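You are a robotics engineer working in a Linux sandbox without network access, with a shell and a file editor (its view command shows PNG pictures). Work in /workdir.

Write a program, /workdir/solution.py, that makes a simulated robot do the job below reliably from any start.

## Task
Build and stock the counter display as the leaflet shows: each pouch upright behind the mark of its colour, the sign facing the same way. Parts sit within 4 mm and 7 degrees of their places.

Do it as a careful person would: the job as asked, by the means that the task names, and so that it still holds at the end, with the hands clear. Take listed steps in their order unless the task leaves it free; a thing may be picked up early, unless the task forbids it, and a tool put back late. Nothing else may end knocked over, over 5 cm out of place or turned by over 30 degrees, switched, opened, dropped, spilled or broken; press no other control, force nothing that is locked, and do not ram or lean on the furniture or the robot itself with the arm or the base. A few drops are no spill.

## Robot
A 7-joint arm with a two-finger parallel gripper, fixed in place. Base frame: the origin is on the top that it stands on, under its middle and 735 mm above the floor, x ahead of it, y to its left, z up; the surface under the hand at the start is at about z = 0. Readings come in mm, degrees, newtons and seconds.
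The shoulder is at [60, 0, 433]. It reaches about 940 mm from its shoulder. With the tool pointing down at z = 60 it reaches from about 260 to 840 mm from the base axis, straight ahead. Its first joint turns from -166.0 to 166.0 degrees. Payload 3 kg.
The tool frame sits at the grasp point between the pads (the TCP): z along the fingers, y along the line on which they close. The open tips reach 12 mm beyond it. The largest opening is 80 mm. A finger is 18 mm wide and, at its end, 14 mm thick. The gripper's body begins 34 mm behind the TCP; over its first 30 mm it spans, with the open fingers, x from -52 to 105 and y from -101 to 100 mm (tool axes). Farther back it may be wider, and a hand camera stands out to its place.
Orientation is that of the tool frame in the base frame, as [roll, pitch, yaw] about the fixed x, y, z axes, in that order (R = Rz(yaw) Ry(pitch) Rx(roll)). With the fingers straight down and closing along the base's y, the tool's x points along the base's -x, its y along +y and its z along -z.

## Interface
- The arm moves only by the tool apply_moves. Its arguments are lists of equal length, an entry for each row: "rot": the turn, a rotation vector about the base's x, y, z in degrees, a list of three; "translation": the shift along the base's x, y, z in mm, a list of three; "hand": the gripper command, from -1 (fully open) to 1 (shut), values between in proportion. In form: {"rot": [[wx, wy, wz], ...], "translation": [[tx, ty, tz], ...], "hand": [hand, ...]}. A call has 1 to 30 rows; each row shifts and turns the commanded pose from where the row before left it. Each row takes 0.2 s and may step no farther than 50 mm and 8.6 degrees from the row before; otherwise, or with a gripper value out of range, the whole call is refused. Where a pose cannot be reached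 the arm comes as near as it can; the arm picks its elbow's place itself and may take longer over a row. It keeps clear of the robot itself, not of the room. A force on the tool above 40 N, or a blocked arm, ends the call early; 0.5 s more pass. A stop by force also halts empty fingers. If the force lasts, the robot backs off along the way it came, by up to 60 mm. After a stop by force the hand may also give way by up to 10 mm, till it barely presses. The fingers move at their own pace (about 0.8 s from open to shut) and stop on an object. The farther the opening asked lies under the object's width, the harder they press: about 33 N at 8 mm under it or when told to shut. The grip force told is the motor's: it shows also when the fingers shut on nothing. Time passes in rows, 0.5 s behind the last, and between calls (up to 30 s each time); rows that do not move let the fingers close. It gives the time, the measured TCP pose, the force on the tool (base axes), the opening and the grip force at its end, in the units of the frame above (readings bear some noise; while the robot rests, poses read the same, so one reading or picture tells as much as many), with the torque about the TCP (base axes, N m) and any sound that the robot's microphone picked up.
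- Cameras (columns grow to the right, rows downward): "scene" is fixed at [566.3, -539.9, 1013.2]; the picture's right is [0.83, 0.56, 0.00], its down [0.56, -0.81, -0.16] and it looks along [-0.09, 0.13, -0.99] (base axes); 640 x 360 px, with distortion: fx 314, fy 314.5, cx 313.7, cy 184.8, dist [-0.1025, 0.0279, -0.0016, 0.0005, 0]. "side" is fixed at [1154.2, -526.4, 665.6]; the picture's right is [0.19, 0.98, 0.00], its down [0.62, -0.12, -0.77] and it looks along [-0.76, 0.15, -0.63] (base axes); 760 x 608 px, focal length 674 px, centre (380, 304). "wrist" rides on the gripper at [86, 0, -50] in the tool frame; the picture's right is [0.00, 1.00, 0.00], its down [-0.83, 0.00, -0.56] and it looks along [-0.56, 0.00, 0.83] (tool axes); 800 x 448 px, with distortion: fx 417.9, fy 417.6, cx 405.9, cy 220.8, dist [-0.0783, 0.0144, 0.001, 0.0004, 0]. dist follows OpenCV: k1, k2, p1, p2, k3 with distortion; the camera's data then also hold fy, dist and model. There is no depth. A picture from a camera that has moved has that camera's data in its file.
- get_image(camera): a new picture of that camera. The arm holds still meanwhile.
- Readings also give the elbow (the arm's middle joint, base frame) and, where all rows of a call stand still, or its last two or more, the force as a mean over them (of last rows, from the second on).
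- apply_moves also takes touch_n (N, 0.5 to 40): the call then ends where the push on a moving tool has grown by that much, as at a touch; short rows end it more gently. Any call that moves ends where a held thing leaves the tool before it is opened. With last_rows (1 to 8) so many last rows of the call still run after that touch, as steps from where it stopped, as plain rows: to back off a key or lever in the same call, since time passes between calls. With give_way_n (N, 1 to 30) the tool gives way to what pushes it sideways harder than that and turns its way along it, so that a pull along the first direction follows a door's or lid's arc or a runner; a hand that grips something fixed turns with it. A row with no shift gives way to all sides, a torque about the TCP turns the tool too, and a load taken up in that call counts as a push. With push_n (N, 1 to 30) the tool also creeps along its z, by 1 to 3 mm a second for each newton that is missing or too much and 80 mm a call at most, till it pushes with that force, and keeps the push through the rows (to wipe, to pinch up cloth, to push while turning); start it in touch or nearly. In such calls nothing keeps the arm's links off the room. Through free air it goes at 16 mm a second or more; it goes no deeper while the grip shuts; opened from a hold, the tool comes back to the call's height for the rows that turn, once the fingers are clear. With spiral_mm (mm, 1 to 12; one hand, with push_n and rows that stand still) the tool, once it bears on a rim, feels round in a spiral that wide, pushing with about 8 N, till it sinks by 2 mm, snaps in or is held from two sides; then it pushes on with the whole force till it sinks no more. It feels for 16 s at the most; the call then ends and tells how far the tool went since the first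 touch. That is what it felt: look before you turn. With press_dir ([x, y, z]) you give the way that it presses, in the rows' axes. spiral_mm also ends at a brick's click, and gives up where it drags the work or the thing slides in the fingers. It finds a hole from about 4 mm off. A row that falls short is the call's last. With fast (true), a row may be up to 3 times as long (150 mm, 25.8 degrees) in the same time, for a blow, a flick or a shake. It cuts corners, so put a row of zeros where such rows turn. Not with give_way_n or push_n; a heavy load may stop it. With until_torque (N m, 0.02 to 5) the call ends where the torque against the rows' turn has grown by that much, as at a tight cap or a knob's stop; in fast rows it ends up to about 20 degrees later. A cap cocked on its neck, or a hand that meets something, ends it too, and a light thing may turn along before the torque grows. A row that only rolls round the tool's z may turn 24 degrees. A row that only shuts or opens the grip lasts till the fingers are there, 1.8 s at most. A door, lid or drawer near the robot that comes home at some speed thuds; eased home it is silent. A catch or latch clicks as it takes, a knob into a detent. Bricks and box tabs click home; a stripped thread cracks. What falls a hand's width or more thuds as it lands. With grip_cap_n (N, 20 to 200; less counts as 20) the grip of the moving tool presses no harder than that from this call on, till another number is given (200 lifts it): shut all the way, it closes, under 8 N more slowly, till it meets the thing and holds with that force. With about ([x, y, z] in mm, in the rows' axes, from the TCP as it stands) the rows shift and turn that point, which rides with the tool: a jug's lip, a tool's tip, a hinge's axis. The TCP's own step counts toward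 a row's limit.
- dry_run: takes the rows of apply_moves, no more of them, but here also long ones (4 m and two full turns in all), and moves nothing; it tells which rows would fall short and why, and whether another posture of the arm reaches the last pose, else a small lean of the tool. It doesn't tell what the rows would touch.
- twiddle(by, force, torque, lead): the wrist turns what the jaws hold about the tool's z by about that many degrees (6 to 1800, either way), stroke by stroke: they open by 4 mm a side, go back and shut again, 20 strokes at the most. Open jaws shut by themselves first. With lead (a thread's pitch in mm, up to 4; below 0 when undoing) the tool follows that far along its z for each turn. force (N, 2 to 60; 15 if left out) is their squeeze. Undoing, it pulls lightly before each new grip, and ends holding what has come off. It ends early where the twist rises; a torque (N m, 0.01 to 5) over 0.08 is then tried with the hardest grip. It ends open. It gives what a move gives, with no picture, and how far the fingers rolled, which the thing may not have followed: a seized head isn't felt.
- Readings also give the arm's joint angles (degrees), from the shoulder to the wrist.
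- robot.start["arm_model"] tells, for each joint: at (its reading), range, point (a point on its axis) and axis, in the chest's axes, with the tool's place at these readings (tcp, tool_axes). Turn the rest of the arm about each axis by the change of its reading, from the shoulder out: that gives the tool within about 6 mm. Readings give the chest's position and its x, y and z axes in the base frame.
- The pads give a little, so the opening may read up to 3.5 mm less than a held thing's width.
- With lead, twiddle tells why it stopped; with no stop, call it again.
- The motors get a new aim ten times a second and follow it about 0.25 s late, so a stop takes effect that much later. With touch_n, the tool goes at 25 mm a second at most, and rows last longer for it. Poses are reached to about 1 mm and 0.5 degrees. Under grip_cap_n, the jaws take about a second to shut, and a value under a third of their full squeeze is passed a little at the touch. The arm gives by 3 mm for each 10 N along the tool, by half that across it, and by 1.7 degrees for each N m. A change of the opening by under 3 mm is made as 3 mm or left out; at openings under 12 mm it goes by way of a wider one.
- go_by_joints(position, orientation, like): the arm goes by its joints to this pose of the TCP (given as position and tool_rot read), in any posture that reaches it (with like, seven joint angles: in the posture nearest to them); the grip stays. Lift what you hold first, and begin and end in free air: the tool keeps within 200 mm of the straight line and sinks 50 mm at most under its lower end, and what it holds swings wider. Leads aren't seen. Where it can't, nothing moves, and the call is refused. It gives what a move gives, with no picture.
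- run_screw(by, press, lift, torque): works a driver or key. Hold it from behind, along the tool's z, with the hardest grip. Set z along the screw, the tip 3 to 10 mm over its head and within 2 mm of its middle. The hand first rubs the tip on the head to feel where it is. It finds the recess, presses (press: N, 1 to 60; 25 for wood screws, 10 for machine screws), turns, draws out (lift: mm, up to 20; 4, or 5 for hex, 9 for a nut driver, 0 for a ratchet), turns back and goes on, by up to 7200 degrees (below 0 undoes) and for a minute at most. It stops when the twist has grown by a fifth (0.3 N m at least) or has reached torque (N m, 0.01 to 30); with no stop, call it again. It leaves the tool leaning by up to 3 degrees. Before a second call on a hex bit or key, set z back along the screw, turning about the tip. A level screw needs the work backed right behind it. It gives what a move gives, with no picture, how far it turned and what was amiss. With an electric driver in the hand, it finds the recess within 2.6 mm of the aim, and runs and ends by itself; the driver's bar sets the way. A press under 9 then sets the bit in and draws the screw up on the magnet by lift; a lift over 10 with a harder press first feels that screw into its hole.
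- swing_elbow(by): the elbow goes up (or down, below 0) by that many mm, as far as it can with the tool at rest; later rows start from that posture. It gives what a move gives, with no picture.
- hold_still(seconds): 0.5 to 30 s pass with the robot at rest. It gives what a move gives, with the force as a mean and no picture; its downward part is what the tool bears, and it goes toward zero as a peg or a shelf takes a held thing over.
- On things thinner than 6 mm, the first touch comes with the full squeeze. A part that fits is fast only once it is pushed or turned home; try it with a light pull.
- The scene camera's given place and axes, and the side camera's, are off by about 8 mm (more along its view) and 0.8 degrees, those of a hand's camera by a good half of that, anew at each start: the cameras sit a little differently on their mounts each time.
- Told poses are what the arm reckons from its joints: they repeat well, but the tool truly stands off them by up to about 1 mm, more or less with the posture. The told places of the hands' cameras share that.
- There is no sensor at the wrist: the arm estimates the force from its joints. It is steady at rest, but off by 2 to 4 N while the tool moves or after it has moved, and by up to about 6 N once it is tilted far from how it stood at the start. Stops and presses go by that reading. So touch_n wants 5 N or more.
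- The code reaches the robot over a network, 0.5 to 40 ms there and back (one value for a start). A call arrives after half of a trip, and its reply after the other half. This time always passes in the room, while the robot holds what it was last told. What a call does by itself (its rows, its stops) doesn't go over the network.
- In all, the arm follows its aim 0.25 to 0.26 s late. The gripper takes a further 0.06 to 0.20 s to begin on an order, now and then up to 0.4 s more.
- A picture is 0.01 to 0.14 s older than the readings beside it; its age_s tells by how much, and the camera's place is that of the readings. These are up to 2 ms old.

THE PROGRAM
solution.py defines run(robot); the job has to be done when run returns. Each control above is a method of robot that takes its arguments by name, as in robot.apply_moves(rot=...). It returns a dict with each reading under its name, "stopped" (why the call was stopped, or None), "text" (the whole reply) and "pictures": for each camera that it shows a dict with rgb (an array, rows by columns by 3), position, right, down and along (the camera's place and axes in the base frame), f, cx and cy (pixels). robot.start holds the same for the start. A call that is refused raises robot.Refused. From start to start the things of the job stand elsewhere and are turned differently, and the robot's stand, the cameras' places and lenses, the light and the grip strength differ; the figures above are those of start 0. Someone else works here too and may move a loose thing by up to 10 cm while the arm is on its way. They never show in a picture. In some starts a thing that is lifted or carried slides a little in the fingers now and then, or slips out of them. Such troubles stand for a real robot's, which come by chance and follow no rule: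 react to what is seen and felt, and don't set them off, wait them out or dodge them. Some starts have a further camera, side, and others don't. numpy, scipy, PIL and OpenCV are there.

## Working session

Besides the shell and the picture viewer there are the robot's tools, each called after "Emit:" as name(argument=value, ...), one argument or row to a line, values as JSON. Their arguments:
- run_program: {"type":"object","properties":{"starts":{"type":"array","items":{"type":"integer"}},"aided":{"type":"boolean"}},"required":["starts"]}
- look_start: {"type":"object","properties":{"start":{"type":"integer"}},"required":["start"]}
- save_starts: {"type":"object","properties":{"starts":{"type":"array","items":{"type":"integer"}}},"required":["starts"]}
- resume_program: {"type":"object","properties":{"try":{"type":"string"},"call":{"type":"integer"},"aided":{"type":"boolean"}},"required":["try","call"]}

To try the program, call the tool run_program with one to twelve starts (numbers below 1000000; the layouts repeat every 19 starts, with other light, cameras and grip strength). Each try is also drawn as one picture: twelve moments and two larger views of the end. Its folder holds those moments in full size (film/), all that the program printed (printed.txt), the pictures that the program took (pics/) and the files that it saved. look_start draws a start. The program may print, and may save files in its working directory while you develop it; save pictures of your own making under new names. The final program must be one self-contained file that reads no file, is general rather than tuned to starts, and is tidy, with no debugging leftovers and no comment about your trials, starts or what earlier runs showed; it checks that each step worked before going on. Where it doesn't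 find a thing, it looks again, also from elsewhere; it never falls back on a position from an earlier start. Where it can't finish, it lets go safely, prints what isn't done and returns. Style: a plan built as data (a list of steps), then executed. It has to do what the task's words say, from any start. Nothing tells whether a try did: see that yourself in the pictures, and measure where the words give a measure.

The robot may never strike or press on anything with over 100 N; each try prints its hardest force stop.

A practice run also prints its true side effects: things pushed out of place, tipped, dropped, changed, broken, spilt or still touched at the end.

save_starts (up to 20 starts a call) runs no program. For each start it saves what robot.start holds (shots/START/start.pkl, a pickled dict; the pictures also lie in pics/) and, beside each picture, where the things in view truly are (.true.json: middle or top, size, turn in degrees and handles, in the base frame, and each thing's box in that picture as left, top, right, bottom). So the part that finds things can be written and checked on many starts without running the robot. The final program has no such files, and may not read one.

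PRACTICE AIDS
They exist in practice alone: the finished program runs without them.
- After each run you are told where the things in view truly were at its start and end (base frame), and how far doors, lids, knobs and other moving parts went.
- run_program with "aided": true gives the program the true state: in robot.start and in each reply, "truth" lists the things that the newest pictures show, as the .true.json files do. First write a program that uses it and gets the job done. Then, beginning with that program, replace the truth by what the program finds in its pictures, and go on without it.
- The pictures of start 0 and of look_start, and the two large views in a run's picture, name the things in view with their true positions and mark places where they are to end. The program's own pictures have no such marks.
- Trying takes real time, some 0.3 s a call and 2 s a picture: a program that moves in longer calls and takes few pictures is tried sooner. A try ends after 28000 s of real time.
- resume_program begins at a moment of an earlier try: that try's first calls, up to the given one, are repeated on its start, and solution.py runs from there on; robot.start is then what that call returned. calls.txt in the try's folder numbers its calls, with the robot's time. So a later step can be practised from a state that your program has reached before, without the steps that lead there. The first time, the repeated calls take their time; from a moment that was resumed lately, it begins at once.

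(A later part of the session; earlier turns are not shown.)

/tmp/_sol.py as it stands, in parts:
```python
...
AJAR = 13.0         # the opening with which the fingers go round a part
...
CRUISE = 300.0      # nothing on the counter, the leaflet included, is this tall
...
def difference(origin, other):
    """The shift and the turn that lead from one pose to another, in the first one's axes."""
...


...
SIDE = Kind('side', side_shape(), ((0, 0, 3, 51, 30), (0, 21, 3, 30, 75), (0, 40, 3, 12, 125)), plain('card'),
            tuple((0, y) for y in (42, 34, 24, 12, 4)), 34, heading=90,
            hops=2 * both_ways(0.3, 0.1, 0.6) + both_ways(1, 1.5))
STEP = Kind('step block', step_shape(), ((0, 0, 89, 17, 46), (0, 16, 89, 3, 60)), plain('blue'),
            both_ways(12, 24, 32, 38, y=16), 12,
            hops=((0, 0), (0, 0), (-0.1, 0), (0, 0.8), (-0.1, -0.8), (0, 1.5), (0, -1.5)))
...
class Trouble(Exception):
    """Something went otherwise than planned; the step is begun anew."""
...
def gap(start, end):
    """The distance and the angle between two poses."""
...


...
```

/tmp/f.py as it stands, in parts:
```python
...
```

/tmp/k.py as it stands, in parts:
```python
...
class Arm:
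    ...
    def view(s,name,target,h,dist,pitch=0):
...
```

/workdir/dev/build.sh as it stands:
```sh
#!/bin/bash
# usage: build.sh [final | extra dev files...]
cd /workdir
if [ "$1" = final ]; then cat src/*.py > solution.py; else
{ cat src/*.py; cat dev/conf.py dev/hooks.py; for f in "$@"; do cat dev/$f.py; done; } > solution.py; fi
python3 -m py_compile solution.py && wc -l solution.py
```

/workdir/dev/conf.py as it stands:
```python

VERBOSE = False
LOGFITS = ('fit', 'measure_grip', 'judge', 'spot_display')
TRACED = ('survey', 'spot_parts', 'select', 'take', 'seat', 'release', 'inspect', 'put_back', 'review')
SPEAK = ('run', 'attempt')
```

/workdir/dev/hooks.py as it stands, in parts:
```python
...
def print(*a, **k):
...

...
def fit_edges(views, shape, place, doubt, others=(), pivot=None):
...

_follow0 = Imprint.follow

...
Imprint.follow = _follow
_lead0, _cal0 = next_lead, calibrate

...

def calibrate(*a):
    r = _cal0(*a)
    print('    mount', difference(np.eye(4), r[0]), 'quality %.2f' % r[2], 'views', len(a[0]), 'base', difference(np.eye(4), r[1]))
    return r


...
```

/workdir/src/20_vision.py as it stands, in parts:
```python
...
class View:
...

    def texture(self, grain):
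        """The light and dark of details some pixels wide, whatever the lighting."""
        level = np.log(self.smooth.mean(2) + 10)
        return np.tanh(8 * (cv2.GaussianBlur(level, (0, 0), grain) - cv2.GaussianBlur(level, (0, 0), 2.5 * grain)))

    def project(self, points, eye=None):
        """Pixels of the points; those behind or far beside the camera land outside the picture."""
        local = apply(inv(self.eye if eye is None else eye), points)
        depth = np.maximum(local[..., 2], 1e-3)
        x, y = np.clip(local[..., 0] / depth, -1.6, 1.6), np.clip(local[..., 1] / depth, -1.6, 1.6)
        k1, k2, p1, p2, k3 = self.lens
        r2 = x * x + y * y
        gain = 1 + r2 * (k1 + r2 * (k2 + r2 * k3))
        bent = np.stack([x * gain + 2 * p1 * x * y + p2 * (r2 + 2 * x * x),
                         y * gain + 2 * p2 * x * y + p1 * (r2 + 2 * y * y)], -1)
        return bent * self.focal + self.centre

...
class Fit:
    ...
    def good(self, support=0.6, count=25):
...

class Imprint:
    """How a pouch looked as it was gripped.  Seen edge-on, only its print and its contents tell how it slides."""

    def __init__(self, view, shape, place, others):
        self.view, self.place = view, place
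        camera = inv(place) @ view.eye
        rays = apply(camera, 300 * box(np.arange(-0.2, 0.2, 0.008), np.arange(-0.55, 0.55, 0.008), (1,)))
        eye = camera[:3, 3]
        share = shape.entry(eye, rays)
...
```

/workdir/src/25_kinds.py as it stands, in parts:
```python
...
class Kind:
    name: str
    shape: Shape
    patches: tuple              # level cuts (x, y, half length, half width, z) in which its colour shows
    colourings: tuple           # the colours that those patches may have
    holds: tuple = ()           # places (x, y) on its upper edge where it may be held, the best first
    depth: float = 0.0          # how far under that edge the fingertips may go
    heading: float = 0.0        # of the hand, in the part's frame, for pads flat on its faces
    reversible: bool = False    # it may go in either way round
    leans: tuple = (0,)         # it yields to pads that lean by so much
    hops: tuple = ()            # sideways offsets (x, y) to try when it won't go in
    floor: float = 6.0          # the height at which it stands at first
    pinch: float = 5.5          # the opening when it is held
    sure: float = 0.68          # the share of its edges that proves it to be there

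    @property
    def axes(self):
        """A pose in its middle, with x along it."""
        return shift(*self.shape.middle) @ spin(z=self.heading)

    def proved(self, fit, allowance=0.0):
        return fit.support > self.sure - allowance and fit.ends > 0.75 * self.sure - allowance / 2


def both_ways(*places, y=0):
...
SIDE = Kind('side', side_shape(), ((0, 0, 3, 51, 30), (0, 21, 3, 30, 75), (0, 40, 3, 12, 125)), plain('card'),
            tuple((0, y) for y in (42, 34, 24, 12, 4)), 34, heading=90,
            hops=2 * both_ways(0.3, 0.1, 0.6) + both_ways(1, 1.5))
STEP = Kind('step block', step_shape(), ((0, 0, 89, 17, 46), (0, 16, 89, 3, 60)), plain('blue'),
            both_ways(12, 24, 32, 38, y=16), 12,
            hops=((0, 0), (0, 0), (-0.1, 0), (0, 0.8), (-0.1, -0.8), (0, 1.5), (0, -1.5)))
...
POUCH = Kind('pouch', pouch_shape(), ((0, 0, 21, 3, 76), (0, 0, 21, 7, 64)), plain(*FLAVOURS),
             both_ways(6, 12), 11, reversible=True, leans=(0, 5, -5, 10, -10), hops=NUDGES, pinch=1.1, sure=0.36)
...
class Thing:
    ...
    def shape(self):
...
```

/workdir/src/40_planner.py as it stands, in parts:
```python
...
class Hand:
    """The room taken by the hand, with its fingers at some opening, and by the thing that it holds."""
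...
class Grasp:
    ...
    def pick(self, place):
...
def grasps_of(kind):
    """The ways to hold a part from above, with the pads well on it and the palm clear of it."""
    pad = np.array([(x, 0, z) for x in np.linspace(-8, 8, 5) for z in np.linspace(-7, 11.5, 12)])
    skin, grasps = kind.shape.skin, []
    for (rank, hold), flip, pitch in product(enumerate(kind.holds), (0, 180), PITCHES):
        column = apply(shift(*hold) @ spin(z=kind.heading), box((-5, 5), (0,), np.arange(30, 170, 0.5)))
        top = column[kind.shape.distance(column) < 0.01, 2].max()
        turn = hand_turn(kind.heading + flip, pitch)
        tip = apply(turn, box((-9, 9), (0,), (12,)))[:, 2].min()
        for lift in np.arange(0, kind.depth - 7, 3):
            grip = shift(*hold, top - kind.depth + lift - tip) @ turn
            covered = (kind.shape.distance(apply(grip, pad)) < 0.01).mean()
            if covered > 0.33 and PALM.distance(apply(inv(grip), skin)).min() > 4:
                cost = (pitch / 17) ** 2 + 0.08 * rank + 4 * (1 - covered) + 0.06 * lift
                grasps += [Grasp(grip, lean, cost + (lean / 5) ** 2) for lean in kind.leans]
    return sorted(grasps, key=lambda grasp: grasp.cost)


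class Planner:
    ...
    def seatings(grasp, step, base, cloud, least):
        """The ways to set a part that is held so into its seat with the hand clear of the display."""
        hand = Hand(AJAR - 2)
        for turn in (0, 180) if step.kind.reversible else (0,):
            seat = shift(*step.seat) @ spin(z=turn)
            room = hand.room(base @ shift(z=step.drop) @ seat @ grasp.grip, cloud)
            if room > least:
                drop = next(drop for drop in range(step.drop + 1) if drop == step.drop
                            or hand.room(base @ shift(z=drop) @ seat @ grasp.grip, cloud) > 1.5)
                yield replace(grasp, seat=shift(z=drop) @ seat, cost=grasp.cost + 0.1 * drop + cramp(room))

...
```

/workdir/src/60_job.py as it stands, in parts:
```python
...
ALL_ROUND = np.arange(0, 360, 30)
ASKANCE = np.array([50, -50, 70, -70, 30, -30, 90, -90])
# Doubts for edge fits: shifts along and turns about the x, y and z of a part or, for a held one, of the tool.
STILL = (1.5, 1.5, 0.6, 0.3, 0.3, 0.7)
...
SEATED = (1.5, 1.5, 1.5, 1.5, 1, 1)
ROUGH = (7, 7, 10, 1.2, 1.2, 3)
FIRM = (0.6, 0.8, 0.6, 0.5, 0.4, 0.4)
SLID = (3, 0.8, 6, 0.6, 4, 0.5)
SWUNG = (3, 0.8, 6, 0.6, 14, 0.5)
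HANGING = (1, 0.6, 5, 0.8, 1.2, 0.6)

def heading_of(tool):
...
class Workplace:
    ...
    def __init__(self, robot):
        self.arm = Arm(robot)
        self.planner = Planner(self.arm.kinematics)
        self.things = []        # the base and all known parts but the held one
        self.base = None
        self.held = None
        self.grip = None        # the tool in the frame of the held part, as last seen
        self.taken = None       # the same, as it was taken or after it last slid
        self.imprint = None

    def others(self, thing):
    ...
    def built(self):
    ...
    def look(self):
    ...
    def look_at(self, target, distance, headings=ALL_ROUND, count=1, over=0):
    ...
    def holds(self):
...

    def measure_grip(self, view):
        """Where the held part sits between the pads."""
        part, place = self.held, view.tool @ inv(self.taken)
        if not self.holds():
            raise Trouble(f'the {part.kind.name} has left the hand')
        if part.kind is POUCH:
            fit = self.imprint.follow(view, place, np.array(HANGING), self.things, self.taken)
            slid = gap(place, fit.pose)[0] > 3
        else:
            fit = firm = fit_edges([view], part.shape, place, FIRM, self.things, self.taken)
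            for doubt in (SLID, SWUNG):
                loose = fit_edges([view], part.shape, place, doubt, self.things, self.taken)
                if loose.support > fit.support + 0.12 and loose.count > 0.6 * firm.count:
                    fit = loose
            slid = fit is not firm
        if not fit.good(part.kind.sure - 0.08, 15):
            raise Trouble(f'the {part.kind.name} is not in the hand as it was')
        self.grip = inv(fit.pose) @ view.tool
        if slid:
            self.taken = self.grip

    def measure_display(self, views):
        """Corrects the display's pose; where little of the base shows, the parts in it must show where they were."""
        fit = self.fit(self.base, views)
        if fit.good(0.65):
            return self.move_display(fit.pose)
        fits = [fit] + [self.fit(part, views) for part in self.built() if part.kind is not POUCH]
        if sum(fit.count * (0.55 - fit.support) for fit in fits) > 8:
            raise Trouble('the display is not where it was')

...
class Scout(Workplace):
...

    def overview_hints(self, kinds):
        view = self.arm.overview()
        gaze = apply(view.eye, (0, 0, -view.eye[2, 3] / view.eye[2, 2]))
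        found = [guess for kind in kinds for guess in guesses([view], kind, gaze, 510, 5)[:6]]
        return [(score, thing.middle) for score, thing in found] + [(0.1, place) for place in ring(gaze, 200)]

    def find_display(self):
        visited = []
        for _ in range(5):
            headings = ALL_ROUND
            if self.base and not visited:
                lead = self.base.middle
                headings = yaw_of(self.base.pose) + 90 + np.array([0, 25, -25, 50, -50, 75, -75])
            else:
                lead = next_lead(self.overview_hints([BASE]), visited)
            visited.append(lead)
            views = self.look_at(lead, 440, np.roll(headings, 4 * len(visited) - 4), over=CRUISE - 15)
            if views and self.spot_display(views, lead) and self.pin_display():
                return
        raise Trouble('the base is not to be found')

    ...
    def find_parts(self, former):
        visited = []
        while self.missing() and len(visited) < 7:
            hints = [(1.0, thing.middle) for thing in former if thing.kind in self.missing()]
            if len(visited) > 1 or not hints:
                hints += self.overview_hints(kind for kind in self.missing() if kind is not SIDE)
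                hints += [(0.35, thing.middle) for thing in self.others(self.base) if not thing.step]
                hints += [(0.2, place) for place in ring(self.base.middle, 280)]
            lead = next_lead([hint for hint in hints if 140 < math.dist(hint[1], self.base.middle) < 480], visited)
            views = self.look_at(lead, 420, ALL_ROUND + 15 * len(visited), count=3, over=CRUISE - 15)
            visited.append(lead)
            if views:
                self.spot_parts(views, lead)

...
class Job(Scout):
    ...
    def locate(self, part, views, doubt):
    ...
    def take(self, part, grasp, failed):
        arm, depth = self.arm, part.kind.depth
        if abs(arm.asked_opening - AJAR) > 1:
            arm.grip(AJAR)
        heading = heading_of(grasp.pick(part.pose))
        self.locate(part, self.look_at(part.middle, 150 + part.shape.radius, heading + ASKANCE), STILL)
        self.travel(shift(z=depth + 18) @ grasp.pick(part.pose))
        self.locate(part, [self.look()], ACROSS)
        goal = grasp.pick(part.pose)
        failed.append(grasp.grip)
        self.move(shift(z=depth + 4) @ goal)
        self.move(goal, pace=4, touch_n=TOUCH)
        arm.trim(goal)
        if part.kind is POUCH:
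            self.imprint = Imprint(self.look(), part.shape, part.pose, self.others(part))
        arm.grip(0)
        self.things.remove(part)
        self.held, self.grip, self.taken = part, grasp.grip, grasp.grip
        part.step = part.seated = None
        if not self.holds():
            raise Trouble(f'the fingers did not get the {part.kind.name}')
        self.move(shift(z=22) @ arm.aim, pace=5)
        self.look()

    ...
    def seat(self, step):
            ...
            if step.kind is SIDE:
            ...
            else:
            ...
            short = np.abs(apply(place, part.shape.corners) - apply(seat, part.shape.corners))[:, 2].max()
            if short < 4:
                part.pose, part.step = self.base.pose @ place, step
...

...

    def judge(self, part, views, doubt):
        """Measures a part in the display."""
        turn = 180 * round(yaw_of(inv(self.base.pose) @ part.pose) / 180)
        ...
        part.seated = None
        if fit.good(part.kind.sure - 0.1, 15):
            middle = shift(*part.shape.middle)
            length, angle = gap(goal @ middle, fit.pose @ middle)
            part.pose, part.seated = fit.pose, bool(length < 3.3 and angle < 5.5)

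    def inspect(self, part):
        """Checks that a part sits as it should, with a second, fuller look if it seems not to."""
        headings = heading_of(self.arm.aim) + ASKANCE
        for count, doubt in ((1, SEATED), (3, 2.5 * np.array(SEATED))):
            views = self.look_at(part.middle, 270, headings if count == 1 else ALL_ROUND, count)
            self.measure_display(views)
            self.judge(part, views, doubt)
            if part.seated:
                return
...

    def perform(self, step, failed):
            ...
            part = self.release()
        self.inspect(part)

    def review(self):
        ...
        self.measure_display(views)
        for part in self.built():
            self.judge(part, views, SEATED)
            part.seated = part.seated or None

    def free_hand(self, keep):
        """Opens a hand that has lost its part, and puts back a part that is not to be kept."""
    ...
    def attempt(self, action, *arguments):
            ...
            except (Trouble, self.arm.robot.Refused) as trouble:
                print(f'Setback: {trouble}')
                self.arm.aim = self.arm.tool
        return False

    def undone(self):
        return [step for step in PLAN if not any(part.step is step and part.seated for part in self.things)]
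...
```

View /tmp/v.png

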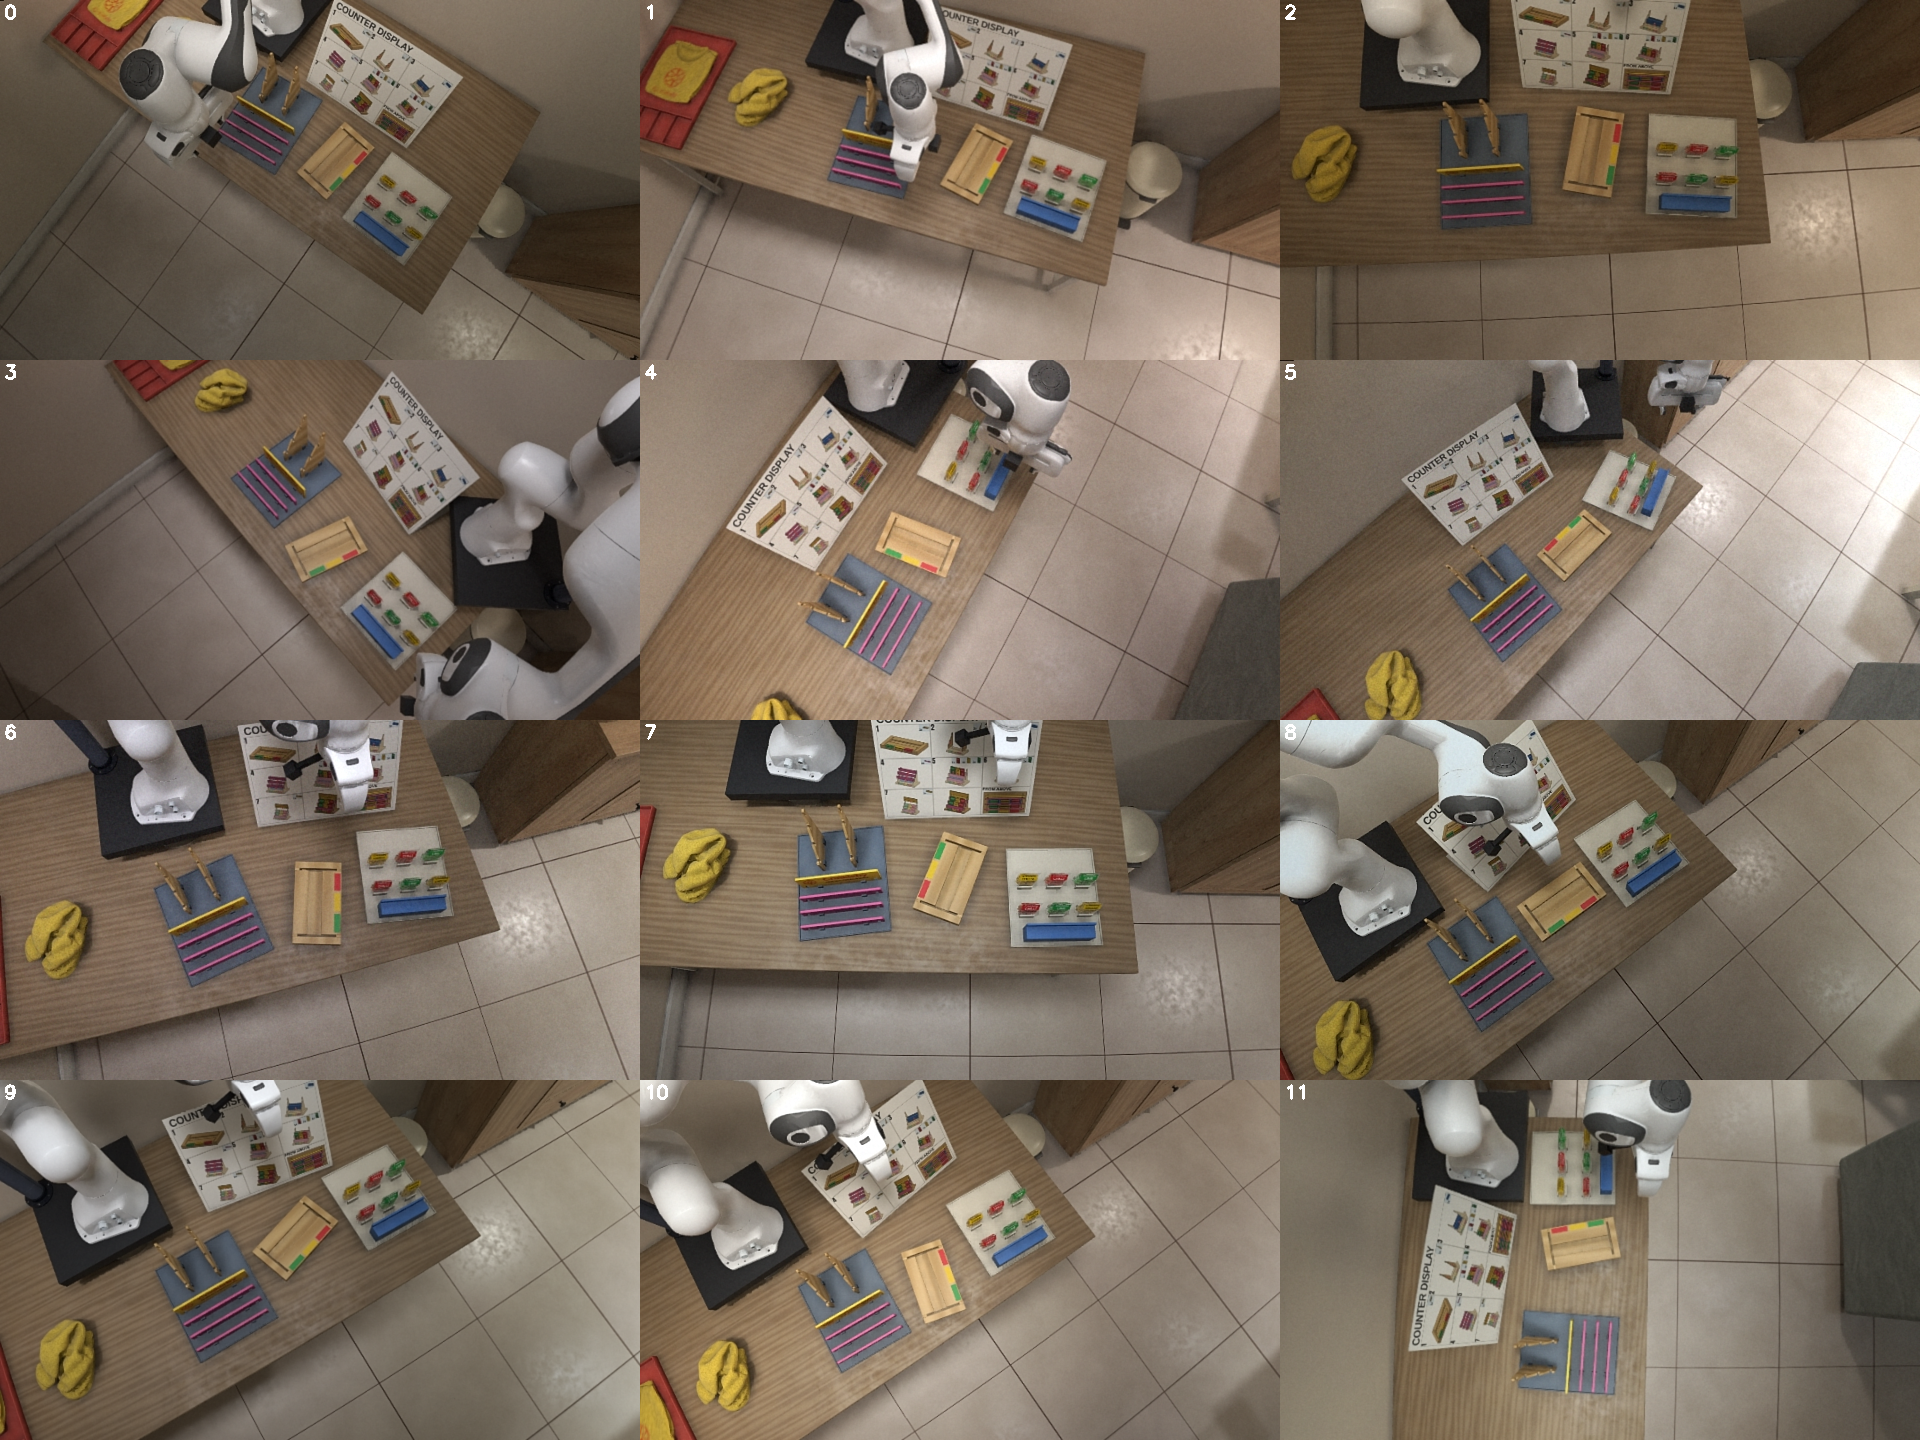

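```bash
cd /workdir; cp -r src /tmp/src_015; python3 - <<'EOF'
import re
def sub(f,a,b,n=1):
    s=open(f).read(); assert s.count(a)>=1,(f,a); open(f,'w').write(s.replace(a,b) if n==0 else s.replace(a,b,n))
f='src/20_vision.py'; s=open(f).read()
i=s.index('class Imprint:'); j=s.index('def calibrate(')
s=s[:i]+s[j:]
i=s.index('    def texture(self'); j=s.index('    def project(self')
s=s[:i]+s[j:]
open(f,'w').write(s)
f='src/25_kinds.py'
sub(f,"    pinch: float = 5.5 ","    slack: float = 10.0         # it counts as home if it stops no farther over its seat\n    pinch: float = 5.5 ")
sub(f,"34, heading=90,","34, heading=90, slack=6,")
sub(f,"both_ways(12, 24, 32, 38, y=16), 12,","both_ways(12, 24, 32, 38, y=16), 12, slack=5,")
f='src/40_planner.py'
sub(f,"hand = Hand(AJAR - 2)","hand = Hand(AJAR - 4)")
sub(f,"np.arange(0, kind.depth - 7, 3):","np.arange(0, kind.depth - 3.5, 3.5):")
sub(f,"if covered > 0.33 and","if covered > 0.2 and")
sub(f,"+ 4 * (1 - covered) + 0.06 * lift","+ 4 * (1 - covered) + 0.06 * lift + 8 * (covered < 0.33)")
f='src/60_job.py'
sub(f,"FIRM = (0.6, 0.8, 0.6, 0.5, 0.4, 0.4)\nSLID = (3, 0.8, 6, 0.6, 4, 0.5)\nSWUNG = (3, 0.8, 6, 0.6, 14, 0.5)\nHANGING = (1, 0.6, 5, 0.8, 1.2, 0.6)",
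 "FIRM = (0.6, 1.2, 0.6, 0.5, 0.4, 0.4)\nSLID = (3, 1.2, 6, 0.6, 4, 0.5)\nSWUNG = (3, 1.2, 6, 0.6, 14, 0.5)")
sub(f,"        self.imprint = None\n","")
s=open(f).read()
i=s.index('    def measure_grip('); j=s.index('    def measure_display(')
s=s[:i]+'''    def measure_grip(self, view):
        """Where the held part sits between the pads.  A pouch shows too little of itself edge-on."""
        part, place = self.held, view.tool @ inv(self.taken)
        if not self.holds():
            raise Trouble(f'the {part.kind.name} has left the hand')
        if part.kind is POUCH:
            return
        fit = firm = fit_edges([view], part.shape, place, FIRM, self.things, self.taken)
        for doubt in (SLID, SWUNG) if firm.support < 0.62 else ():
            loose = fit_edges([view], part.shape, place, doubt, self.things, self.taken)
            if loose.support > fit.support + 0.15 and loose.count > 0.6 * firm.count:
                fit = loose
        if not fit.good(0.45, 15):
            raise Trouble(f'the {part.kind.name} is not in the hand as it was')
        self.grip = inv(fit.pose) @ view.tool
        if fit is not firm:
            self.taken = self.grip

'''+s[j:]
open(f,'w').write(s)
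sub(f,"""        if part.kind is POUCH:
            self.imprint = Imprint(self.look(), part.shape, part.pose, self.others(part))
""","")
sub(f,"""        heading = heading_of(grasp.pick(part.pose))
        self.locate(part, self.look_at(part.middle, 150 + part.shape.radius, heading + ASKANCE), STILL)
""","""        if not part.step:
            headings = heading_of(grasp.pick(part.pose)) + ASKANCE
            self.locate(part, self.look_at(part.middle, 150 + part.shape.radius, headings, count=2), STILL)
""")
sub(f,"ASKANCE = np.array([50, -50, 70, -70, 30, -30, 90, -90])","ASKANCE = np.array([60, -60, 90, -90, 120, -120, 30, -30])")
sub(f,"if short < 4:","if short < step.kind.slack:")
sub(f,"""    def judge(self, part, views, doubt):
        \"\"\"Measures a part in the display.\"\"\"""","""    def judge(self, part, views, doubt, tolerance):
        \"\"\"Measures a part in the display.\"\"\"""")
sub(f,"        if fit.good(part.kind.sure - 0.1, 15):\n            middle","        if fit.count > 15 and part.kind.proved(fit, 0.1):\n            middle")
sub(f,"bool(length < 3.3 and angle < 5.5)","bool(length < tolerance and angle < 5.5)")
sub(f,"def inspect(self, part):","def inspect(self, part, tolerance):")
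sub(f,"""        headings = heading_of(self.arm.aim) + ASKANCE
        for count, doubt in ((1, SEATED), (3, 2.5 * np.array(SEATED))):
            views = self.look_at(part.middle, 270, headings if count == 1 else ALL_ROUND, count)
            self.measure_display(views)
            self.judge(part, views, doubt)
""","""        headings, views = heading_of(self.arm.aim) + ASKANCE, []
        for doubt in (SEATED, 2.5 * np.array(SEATED)):
            views += self.look_at(part.middle, 270, ALL_ROUND if views else headings, count=2 + bool(views))
            self.measure_display(views)
            self.judge(part, views, doubt, tolerance)
""")
sub(f,"        self.inspect(part)\n","        self.inspect(part, 2.6 if len(failed) < 2 else 3.5)\n")
sub(f,"            self.judge(part, views, SEATED)\n            part.seated = part.seated or None\n","            self.judge(part, views, SEATED, 3.5)\n            part.seated = part.seated or None\n")
sub(f,"views = self.look_at(lead, 440, np.roll(headings, 4 * len(visited) - 4), over=CRUISE - 15)","views = self.look_at(lead, 440, np.roll(headings, 4 * len(visited) - 4), over=self.high())")
sub(f,"count=3, over=CRUISE - 15)","count=3, over=self.high())")
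sub(f,"    def overview_hints(self, kinds):","    def high(self):\n        return 200 if self.held else CRUISE - 15\n\n    def overview_hints(self, kinds):")
f='dev/hooks.py'; s=open(f).read()
i=s.index('_follow0 = Imprint.follow'); j=s.index('_lead0, _cal0')
open(f,'w').write(s[:i]+s[j:])
EOF
grep -h "fit judge" runs/015_start{9,10,12,13,14}/log.txt | grep -v pouch | awk '{k=$3; for(i=1;i<=NF;i++){if($i~/^s=/)s=$i; if($i~/^n=/)n=$i; if($i~/^ends=/)e=$i}; print k,(($0~/, /)?"multi":"one"),s,n,e}' | sort | awk '{a[$1" "$2]=a[$1" "$2]" | "substr($3,3)" "substr($4,3)" "substr($5,6)} END{for(k in a)print k,a[k]}' | sort
```

```text
['rail'] multi  | 0.82 220 0.76 | 0.87 193 0.87 | 0.89 361 0.51 | 0.90 235 0.86 | 0.92 265 0.74 | 0.92 346 0.60 | 0.94 260 0.76 | 0.94 341 0.80 | 0.94 348 0.69 | 0.95 212 0.79 | 0.95 276 0.78 | 0.95 288 0.64 | 0.96 278 0.76 | 0.96 297 0.78 | 0.98 389 0.85
['rail'] one  | 0.89 202 0.74 | 0.89 203 0.65 | 0.93 200 0.89 | 0.94 202 0.73 | 0.96 199 0.96 | 0.96 202 0.80 | 0.97 203 0.82 | 0.98 203 0.87 | 0.99 185 0.90 | 0.99 197 0.87 | 0.99 198 0.92 | 0.99 199 0.91 | 0.99 202 0.93 | 1.00 195 0.95 | 1.00 199 0.94
['side'] multi  | 0.79 256 0.85 | 0.80 226 0.89 | 0.83 241 0.90 | 0.86 229 0.88 | 0.86 311 0.88 | 0.87 261 0.92 | 0.89 282 0.89 | 0.91 270 0.95 | 0.91 272 0.94 | 0.92 245 0.96
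['side'] one  | 0.81 162 0.83 | 0.87 164 0.88 | 0.88 164 0.91 | 0.88 190 0.89 | 0.88 194 0.92 | 0.89 163 0.91 | 0.89 164 0.92 | 0.93 170 0.96 | 0.94 161 0.98 | 0.97 171 0.99
['sign'] multi  | 0.92 578 0.86 | 0.96 510 0.82 | 0.97 561 0.86 | 0.98 573 0.92 | 0.99 592 0.94
['sign'] one  | 0.92 221 0.85 | 0.94 226 0.86 | 0.97 224 0.86 | 0.99 222 0.95 | 1.00 225 0.97
['step multi  | 0.15 13 0.14 | 0.61 49 0.64 | 0.87 143 0.97 | 0.88 102 0.00 | 0.92 50 0.88 | 1.00 30 0.96
['step one  | 0.00 0 0.00 | 0.80 204 0.90 | 0.87 256 0.78 | 0.97 204 0.92 | 0.98 250 0.90 | 1.00 188 0.97
```

```bash
cd /workdir; python3 - <<'EOF'
def sub(f,a,b,n=1):
    s=open(f).read(); assert s.count(a)>=1,(f,a); open(f,'w').write(s.replace(a,b) if n==0 else s.replace(a,b,n))
f='src/60_job.py'
sub(f,"""            length, angle = gap(goal @ middle, fit.pose @ middle)
            part.pose, part.seated = fit.pose, bool(length < tolerance and angle < 5.5)
""","""            x, y, z, *turn = difference(goal @ middle, fit.pose @ middle)
            part.pose = fit.pose
            part.seated = bool(math.hypot(x, y) < tolerance and abs(z) < 3 and np.linalg.norm(turn) < 5.5)
""")
sub(f,"""        for part in self.built():
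            self.judge(part, views, SEATED, 3.5)
            part.seated = part.seated or None
""","""        for part in self.built():
            if part.kind not in (SIDE, STEP):
                self.judge(part, views, SEATED, 3.5)
                part.seated = part.seated or None
""")
sub(f,"""                print(f'Setback: {trouble}')
                self.arm.aim = self.arm.tool
""","""                print(f'Setback: {trouble}')
                self.arm.aim = self.arm.tool
                if 'to be found' in str(trouble) and count > 1:
                    break
""")
EOF
dev/build.sh
```

```text
1612 solution.py
```

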